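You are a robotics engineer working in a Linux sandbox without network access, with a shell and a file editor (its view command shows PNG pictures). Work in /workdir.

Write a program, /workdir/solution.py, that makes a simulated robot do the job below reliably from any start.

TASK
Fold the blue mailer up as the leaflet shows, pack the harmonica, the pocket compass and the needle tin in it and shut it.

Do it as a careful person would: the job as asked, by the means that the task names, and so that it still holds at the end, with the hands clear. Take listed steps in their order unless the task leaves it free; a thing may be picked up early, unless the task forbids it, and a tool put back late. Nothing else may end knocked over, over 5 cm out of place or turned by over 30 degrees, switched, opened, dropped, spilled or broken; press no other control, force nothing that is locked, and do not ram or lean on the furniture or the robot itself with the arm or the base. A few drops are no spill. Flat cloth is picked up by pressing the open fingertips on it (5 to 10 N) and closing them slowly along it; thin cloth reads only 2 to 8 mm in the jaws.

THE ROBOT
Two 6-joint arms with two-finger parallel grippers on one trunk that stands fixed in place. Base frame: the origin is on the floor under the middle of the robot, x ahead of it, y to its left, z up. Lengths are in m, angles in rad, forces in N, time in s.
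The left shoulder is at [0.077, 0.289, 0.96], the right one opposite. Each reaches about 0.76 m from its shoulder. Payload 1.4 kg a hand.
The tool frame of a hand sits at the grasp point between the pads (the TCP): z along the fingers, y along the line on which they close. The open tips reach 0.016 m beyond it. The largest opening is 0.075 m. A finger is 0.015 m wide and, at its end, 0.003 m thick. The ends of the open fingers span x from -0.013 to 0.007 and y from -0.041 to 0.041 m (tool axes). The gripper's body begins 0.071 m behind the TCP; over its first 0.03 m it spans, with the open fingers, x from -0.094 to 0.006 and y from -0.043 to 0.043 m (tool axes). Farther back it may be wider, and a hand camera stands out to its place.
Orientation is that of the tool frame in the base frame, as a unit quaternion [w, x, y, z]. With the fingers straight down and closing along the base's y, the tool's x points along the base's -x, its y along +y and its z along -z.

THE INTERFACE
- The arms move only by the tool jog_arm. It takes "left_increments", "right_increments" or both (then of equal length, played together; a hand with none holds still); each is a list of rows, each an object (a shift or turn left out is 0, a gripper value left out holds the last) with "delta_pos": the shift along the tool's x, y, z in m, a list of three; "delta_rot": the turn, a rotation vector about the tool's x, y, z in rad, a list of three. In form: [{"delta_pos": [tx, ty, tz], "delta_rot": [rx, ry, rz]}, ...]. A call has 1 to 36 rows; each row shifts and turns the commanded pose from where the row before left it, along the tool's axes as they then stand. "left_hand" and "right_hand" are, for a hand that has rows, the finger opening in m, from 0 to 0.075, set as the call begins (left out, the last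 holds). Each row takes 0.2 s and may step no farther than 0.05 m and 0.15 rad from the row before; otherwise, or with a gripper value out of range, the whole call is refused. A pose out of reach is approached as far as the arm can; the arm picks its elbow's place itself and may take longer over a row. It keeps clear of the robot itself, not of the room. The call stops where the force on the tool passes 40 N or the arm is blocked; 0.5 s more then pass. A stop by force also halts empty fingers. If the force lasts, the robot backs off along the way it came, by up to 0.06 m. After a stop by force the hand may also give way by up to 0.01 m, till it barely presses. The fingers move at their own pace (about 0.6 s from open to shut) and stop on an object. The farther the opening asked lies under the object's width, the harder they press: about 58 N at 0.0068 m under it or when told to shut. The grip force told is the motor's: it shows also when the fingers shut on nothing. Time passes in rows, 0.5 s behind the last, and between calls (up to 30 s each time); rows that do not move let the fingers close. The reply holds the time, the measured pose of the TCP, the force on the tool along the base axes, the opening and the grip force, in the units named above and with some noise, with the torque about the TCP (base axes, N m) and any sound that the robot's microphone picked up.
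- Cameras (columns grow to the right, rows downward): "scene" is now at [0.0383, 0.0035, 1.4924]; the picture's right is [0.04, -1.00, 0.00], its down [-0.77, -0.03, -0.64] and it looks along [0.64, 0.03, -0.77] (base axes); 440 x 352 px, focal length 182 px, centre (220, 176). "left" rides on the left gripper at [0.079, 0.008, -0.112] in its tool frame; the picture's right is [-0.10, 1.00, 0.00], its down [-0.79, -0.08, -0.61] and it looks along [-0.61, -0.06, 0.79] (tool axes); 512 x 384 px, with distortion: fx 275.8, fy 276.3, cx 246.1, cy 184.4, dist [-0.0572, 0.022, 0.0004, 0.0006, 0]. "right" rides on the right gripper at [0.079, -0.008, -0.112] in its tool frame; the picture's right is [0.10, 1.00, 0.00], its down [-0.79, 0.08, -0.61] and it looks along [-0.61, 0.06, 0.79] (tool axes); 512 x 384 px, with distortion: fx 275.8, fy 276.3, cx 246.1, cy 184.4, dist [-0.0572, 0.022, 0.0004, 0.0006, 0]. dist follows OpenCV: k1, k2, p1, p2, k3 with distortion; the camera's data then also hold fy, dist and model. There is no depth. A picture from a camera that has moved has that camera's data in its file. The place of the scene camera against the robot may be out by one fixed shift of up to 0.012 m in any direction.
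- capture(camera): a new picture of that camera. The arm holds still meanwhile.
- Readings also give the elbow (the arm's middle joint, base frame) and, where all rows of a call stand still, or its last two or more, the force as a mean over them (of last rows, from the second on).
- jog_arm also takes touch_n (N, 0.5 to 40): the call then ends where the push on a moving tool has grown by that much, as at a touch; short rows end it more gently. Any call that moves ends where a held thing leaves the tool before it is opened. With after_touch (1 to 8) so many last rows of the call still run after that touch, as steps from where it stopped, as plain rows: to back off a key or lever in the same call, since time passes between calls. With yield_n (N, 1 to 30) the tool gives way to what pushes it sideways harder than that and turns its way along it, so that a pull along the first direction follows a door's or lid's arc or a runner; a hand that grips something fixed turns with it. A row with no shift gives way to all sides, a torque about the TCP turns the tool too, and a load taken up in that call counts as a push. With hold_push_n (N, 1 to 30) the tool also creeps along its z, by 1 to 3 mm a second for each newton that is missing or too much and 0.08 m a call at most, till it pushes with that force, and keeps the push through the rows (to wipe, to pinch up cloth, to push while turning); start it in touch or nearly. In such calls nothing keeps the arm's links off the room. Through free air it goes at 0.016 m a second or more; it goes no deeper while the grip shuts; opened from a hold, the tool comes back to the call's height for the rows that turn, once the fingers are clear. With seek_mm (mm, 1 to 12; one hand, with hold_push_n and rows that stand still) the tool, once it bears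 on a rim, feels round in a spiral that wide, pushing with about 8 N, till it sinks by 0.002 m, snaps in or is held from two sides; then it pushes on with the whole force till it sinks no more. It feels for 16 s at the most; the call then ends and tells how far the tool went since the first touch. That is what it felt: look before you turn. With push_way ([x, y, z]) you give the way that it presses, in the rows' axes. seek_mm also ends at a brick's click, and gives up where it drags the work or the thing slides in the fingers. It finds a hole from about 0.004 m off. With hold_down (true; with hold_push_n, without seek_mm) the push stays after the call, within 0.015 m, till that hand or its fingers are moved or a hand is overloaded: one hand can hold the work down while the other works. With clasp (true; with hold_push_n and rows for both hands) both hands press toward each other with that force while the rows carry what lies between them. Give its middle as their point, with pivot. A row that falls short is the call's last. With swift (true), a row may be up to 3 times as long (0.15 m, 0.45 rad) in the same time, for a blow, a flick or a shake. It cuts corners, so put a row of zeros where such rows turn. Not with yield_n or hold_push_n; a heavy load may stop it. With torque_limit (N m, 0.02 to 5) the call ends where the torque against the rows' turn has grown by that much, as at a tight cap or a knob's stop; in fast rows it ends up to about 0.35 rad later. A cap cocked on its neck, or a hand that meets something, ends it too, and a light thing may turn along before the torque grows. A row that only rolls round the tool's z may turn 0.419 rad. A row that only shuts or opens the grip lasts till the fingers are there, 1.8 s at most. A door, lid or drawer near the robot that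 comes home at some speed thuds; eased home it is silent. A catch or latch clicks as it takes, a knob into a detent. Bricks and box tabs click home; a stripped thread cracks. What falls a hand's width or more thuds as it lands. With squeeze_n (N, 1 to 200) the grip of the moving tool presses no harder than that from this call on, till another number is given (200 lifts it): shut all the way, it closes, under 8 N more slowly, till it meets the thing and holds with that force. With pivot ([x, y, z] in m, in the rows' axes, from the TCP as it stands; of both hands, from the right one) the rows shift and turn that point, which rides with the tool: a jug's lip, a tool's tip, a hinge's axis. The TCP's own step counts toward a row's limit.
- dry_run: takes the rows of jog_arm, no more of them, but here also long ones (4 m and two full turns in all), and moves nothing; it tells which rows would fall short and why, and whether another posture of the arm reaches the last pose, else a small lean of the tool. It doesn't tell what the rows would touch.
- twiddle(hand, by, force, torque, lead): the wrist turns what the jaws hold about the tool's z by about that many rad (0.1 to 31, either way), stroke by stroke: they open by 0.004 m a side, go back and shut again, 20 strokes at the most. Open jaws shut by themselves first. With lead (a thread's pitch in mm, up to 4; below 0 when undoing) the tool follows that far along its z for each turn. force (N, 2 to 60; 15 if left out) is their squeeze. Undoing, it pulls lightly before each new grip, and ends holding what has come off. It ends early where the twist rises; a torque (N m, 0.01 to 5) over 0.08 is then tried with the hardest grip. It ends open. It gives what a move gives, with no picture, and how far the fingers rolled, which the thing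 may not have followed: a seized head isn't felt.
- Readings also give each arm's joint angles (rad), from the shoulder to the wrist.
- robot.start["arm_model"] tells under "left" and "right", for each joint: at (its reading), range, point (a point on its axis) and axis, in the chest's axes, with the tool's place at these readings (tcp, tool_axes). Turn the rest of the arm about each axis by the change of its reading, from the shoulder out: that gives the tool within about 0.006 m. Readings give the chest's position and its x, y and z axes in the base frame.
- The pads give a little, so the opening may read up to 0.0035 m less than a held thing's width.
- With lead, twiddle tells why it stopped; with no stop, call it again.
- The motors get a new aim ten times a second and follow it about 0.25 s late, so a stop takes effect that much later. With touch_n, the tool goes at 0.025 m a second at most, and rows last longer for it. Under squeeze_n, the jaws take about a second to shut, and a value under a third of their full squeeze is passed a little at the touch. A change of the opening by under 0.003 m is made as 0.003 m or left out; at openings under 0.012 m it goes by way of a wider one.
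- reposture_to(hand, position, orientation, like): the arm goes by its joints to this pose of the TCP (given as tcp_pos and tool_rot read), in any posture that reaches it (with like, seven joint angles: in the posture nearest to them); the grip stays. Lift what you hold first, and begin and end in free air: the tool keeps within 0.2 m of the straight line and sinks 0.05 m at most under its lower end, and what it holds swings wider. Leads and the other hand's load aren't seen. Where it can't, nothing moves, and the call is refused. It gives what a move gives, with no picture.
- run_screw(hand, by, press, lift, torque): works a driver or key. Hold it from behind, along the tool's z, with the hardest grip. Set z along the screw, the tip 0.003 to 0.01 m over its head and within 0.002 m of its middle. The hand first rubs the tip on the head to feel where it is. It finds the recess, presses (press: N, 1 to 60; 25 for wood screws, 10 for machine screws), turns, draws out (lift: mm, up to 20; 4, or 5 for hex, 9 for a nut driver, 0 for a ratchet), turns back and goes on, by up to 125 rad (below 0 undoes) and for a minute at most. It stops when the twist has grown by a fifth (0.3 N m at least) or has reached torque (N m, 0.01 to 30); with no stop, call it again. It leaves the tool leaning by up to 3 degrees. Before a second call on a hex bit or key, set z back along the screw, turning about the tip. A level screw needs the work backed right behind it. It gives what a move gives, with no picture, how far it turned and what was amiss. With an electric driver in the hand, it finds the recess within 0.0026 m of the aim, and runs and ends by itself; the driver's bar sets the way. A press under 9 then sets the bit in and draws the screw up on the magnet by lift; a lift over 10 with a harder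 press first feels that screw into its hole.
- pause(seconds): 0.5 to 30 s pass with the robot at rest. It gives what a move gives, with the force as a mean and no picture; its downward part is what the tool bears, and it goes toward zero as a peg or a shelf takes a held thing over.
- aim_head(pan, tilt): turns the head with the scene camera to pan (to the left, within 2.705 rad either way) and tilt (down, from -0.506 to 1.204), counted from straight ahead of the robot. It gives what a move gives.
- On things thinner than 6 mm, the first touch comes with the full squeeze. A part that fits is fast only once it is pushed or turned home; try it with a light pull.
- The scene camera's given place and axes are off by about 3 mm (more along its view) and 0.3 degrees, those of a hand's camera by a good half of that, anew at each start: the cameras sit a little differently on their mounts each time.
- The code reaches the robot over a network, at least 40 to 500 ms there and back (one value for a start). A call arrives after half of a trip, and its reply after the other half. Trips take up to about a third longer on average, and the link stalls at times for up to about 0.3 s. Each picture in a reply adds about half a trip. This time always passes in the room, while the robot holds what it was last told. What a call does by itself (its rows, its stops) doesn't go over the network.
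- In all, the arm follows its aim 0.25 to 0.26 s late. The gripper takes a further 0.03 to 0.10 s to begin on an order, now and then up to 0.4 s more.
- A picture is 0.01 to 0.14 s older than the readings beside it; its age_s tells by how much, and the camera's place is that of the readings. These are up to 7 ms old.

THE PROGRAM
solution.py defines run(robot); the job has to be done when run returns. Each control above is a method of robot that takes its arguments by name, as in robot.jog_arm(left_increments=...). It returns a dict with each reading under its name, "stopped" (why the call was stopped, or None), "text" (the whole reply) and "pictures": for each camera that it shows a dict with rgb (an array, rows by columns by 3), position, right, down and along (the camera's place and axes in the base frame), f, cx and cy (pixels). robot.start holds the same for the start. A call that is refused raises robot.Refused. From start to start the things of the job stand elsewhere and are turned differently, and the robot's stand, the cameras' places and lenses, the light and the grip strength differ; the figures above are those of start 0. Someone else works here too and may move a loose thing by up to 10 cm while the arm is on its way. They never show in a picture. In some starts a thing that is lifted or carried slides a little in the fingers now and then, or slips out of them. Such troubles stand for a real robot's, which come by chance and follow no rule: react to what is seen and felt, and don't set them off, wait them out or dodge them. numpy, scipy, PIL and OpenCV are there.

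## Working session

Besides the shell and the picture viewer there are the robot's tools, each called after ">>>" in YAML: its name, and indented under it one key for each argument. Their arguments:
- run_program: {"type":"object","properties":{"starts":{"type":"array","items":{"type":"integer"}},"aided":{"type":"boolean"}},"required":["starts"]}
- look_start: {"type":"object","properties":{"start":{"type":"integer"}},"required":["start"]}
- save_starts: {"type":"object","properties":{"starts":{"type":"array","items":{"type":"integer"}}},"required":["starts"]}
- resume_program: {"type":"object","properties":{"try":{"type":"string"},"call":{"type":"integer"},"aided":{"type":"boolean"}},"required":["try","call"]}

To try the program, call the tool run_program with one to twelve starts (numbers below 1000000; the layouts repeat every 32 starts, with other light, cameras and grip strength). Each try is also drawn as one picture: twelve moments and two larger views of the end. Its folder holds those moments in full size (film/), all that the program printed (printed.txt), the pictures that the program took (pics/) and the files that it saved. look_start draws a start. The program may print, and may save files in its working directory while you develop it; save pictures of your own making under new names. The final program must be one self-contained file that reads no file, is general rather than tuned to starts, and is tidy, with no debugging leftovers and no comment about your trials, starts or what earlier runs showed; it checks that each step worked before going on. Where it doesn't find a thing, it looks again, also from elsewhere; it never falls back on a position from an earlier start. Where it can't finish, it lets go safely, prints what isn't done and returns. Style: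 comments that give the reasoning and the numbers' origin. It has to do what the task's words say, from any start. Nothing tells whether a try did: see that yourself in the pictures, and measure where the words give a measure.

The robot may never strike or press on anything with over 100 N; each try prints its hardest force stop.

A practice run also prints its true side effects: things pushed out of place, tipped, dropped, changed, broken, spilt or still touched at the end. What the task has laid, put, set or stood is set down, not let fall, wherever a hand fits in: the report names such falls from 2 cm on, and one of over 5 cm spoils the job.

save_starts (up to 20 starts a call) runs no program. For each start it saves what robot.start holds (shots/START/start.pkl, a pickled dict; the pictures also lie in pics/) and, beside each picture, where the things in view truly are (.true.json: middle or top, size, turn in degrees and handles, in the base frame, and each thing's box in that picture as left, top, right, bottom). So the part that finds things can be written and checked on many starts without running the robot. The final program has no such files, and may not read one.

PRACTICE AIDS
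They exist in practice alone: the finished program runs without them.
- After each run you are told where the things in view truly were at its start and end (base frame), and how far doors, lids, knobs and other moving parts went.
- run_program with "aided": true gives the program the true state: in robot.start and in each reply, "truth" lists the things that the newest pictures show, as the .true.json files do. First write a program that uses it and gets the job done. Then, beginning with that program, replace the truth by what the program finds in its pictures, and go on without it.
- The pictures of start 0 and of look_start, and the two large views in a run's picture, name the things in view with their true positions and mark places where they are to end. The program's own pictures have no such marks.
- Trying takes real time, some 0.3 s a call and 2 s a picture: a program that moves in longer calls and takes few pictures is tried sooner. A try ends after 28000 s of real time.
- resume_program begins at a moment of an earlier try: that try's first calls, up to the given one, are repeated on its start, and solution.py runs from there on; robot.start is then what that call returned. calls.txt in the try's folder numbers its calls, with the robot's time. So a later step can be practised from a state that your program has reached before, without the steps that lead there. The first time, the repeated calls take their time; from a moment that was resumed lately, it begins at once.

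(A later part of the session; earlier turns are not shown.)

```bash
cd /workdir; for d in runs/084*; do echo $d; awk '/===== shut/,0' $d/notes.txt | grep -E " M |trouble" | sed -E 's/ (lfe|lbe|low|lwt|liw|rfe|rbe|row|rwt|riw|fw|bw)=[^ ]*//g' | cut -c1-170 | head -7; done
```

```text
runs/084_start59
1365 M back_up<shut err -0 -1 -0.2 (prior -1 -1 -0.2) l=-9 tf=52(+13) llw=103 rlw=102(+4) misfit 0.02
1375 M close_lid<shut err 2 -1 0.2 (prior 3 -0 0.8) l=-8 tf=52 llw=103 rlw=102(+8) misfit 0.07
1453 M check<shut err 0 2 0.3 (prior -2 -1 0.2) l=92(-6) tf=88(-3) llw=103 rlw=102(+9) misfit 0.01
1459 M hold<press_lid err 1 1 0.3 (prior 0 2 0.3) l=92 tf=88(-4) llw=103 rlw=102(+9) misfit 0.03
1470 M check<shut err 1 2 0.3 (prior 1 1 0.3) l=92 tf=88(-4) llw=103 rlw=102(+9) misfit 0.01
runs/084_start61
1332 M back_up<shut err 1 -1 0.7 (prior 1 -1 0.9) l=-8 tf=46(+75) llw=103(+8) rlw=101(+4) misfit 0.03
1342 M close_lid<shut err 2 -1 0.3 (prior 1 -1 0.7) l=-8 tf=46(+77) llw=103(+4) rlw=101(+7) misfit 0.09
1401 1401 trouble: the tuck flap does not pass the front wall @ close_lid:1959<shut:2109
1413 M insist err 0 -1 0.2 (prior 12 3 0.3) l=32 tf=50(-3) llw=103(+7) rlw=101(+5) misfit 0.11
1419 M back_up<shut err 1 -1 0.5 (prior 0 -1 0.2) l=32 tf=50(-3) llw=103(+9) rlw=101(+4) misfit 0.04
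1430 M close_lid<shut err 1 -1 0.3 (prior 1 -1 0.5) l=32 tf=50 llw=103(+9) rlw=101 misfit 0.02
1508 M check<shut err -0 -1 0.0 (prior 0 -2 3.3) l=92(+5) tf=88(-6) llw=103(+9) rlw=101 misfit 0.02
runs/084_start62
1374 M back_up<shut err -1 -1 -0.2 (prior -1 -1 0.2) l=-5 tf=48(+43) llw=100(+8) rlw=101(+4) misfit 0.04
1385 M close_lid<shut err 2 1 -1.0 (prior -1 -1 -0.2) l=-5(+3) tf=48(+44) llw=100(+5) rlw=101(+3) misfit 0.11
1434 1434 trouble: the tuck flap does not pass the front wall @ close_lid:1959<shut:2109
1446 M insist err 1 1 -0.6 (prior 9 3 1.0) l=33 tf=47(-3) llw=100(+8) rlw=101(+4) misfit 0.16
1452 M back_up<shut err -0 -0 -0.5 (prior 1 1 -0.6) l=33 tf=47(-3) llw=100(+8) rlw=101(+4) misfit 0.05
1462 M close_lid<shut err -1 0 -0.5 (prior -0 -0 -0.5) l=33 tf=47(+3) llw=100(+7) rlw=101 misfit 0.03
1538 M check<shut err 1 2 -0.8 (prior -1 -3 -0.5) l=92(+5) tf=88(-6) llw=100(+7) rlw=100 misfit 0.05
runs/084_start63
1216 M back_up<shut err 2 -1 -0.2 (prior 1 -1 -0.3) l=-8 tf=52(+90) llw=101(+8) rlw=103(+5) misfit 0.02
1226 M close_lid<shut err 3 -3 -0.2 (prior 2 -1 0.8) l=-9 tf=49(+94) llw=101 rlw=103(+5) misfit 0.10
1289 1289 trouble: the tuck flap does not pass the front wall @ close_lid:1959<shut:2109
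1301 M insist err -0 0 -0.5 (prior 14 -1 -0.2) l=28 tf=47(+73) llw=100(+10) rlw=102(+6) misfit 0.13
1307 M back_up<shut err 1 -1 -0.3 (prior -0 0 -0.5) l=28 tf=47(+73) llw=100(+9) rlw=102(+6) misfit 0.05
1317 M close_lid<shut err 2 -2 -1.1 (prior 1 -1 -0.3) l=32 tf=50(+70) llw=100(+6) rlw=102(+9) misfit 0.03
1380 1380 trouble: the tuck flap does not pass the front wall @ close_lid:1959<shut:2109
runs/084_start68
1243 M back_up<shut err 2 -1 0.1 (prior 2 -2 -0.0) l=-6 tf=50 llw=103(+5) rlw=92(+3) misfit 0.03
1254 M close_lid<shut err 3 -2 -0.4 (prior 2 -1 0.1) l=-6 tf=50 llw=103 rlw=92(+3) misfit 0.07
1335 M check<shut err 2 1 -0.3 (prior -2 -2 -0.4) l=92(+24) tf=88 llw=103 rlw=92 misfit 0.02
1341 M hold<press_lid err 2 1 -0.3 (prior 2 1 -0.3) l=92(+3) tf=88(-5) llw=103 rlw=92 misfit 0.03
1352 M check<shut err 3 0 -0.3 (prior 2 1 -0.3) l=92(+6) tf=88(-6) llw=103 rlw=92 misfit 0.02
runs/084_start71
1375 M back_up<shut err -0 -0 0.9 (prior -1 -1 0.7) tf=45(+23) llw=97(+13) rlw=95(+4) misfit 0.03
1386 M close_lid<shut err 2 -2 0.2 (prior -0 -0 0.9) l=-2(+4) tf=45(-3) llw=97(+13) rlw=95(+5) misfit 0.11
1462 M check<shut err -1 4 0.5 (prior 2 -1 -2.8) l=92(+4) tf=88(-6) llw=95(+15) rlw=95(+5) misfit 0.03
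1468 M hold<press_lid err -1 3 0.6 (prior -1 4 0.5) l=92 tf=88(-4) llw=95(+15) rlw=95(+5) misfit 0.05
1479 M check<shut err -0 3 0.6 (prior -1 3 0.6) l=92(+11) tf=88(-10) llw=95(+15) rlw=95(+5) misfit 0.03
runs/084_start73
1239 M back_up<shut err 2 -2 0.5 (prior 2 -3 0.4) l=-7(+8) tf=50(+118) llw=99(+28) rlw=103(+14) misfit 0.04
1249 M close_lid<shut err 3 -1 0.9 (prior 2 22 8.5) l=-10(+3) tf=49(+117) llw=99(+19) rlw=104(+14) misfit 0.12
1254 M close_lid<shut err 3 -2 -0.2 (prior 4 -2 0.9) l=-11 tf=39(+126) llw=99(+11) rlw=103(+11) misfit 0.14
1323 1323 trouble: the tuck flap does not pass the front wall @ close_lid:1959<shut:2109
1335 M insist err 3 -1 -0.8 (prior 12 -2 -1.2) l=29 tf=49(+71) llw=99(+8) rlw=103(+9) misfit 0.17
1341 M back_up<shut err 2 -2 0.7 (prior 3 -1 -0.8) l=29 tf=49(+68) llw=99(+4) rlw=103(+6) misfit 0.05
1352 M close_lid<shut err 2 -2 -0.3 (prior 0 2 0.7) l=35 tf=51(+65) llw=99(+3) rlw=103(+8) misfit 0.03
runs/084_start74
1282 M back_up<shut err -1 0 -0.1 (prior -1 -1 -0.1) l=-7 tf=51(+17) llw=99(+10) rlw=103(+6) misfit 0.03
1293 M close_lid<shut err 1 -1 -0.2 (prior -1 0 -0.1) l=-7(+3) tf=51 llw=99(+9) rlw=103(+6) misfit 0.08
1366 M check<shut err 1 1 -0.3 (prior -3 -1 -1.2) l=92(+6) tf=88(-6) llw=98(+9) rlw=103(+7) misfit 0.01
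1372 M hold<press_lid err -1 1 -0.1 (prior 1 1 -0.3) l=92 tf=88(-4) llw=98(+9) rlw=103(+7) misfit 0.04
1383 M check<shut err 1 0 -0.4 (prior -1 1 -0.1) l=92(+7) tf=88(-7) llw=98(+9) rlw=103(+7) misfit 0.01
runs/084_start78
1297 M back_up<shut err -1 -1 -0.5 (prior -1 -1 -0.4) l=-7(+3) tf=48(+109) llw=101(+9) rlw=103(+6) misfit 0.04
1308 M close_lid<shut err 1 -0 -1.3 (prior 1 0 1.5) l=-9(+3) tf=45(+116) llw=101(+7) rlw=103(+6) misfit 0.10
1377 1377 trouble: the tuck flap does not pass the front wall @ close_lid:1959<shut:2109
1391 M insist err -1 -0 0.2 (prior 4 2 -2.3) l=34 tf=48(+117) llw=100 rlw=103(+4) misfit 0.11
1397 M back_up<shut err 0 -1 0.6 (prior -1 -0 0.2) l=34 tf=48(+117) llw=100(-3) rlw=103(+3) misfit 0.04
1408 M close_lid<shut err -0 0 0.0 (prior 0 -1 0.6) l=34 tf=48(+116) llw=100(-3) rlw=103 misfit 0.02
1480 1480 trouble: the tuck flap does not pass the front wall @ close_lid:1959<shut:2109
runs/084_start81
1457 M back_up<shut err 2 0 -0.4 (prior 2 0 -0.4) l=-6 tf=48 llw=103 rlw=102 misfit 0.03
1468 M close_lid<shut err 6 2 -0.6 (prior 2 0 -0.4) l=-6(+4) tf=48(-11) llw=103 rlw=102 misfit 0.09
1543 M check<shut err 3 3 -0.4 (prior 5 2 -1.6) l=92(+22) tf=88(-14) llw=103 rlw=102 misfit 0.06
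1549 M hold<press_lid err 2 5 0.0 (prior 3 3 -0.4) l=92(+5) tf=88(-5) llw=103 rlw=102 misfit 0.05
1559 M check<shut err 5 -0 -0.2 (prior 2 5 0.0) l=92(+9) tf=88(-7) llw=103 rlw=102 misfit 0.05
runs/084_start85
1259 M back_up<shut err -1 -1 -0.4 (prior -1 -1 -0.5) l=-5 tf=47(+98) llw=101(+10) rlw=103(+5) misfit 0.03
1270 M close_lid<shut err 1 -2 -0.7 (prior -1 -1 -0.4) l=-6 tf=46(+102) llw=101(+3) rlw=103(+15) misfit 0.08
1335 1335 trouble: the tuck flap does not pass the front wall @ close_lid:1959<shut:2109
1347 M insist err -0 1 -0.2 (prior 18 -3 -0.7) l=24 tf=48(-3) llw=101(+8) rlw=103(+3) misfit 0.09
1353 M back_up<shut err 0 -2 -0.0 (prior -0 1 -0.2) l=24 tf=48(-5) llw=101(+5) rlw=103 misfit 0.03
1363 M close_lid<shut err -0 -2 -0.3 (prior 0 -2 -0.0) l=24 tf=48 llw=101 rlw=103(+5) misfit 0.02
1437 M check<shut err -1 1 -0.1 (prior -2 -4 -0.3) l=92 tf=88(-4) llw=101 rlw=103(+5) misfit 0.01
runs/084_start90
```

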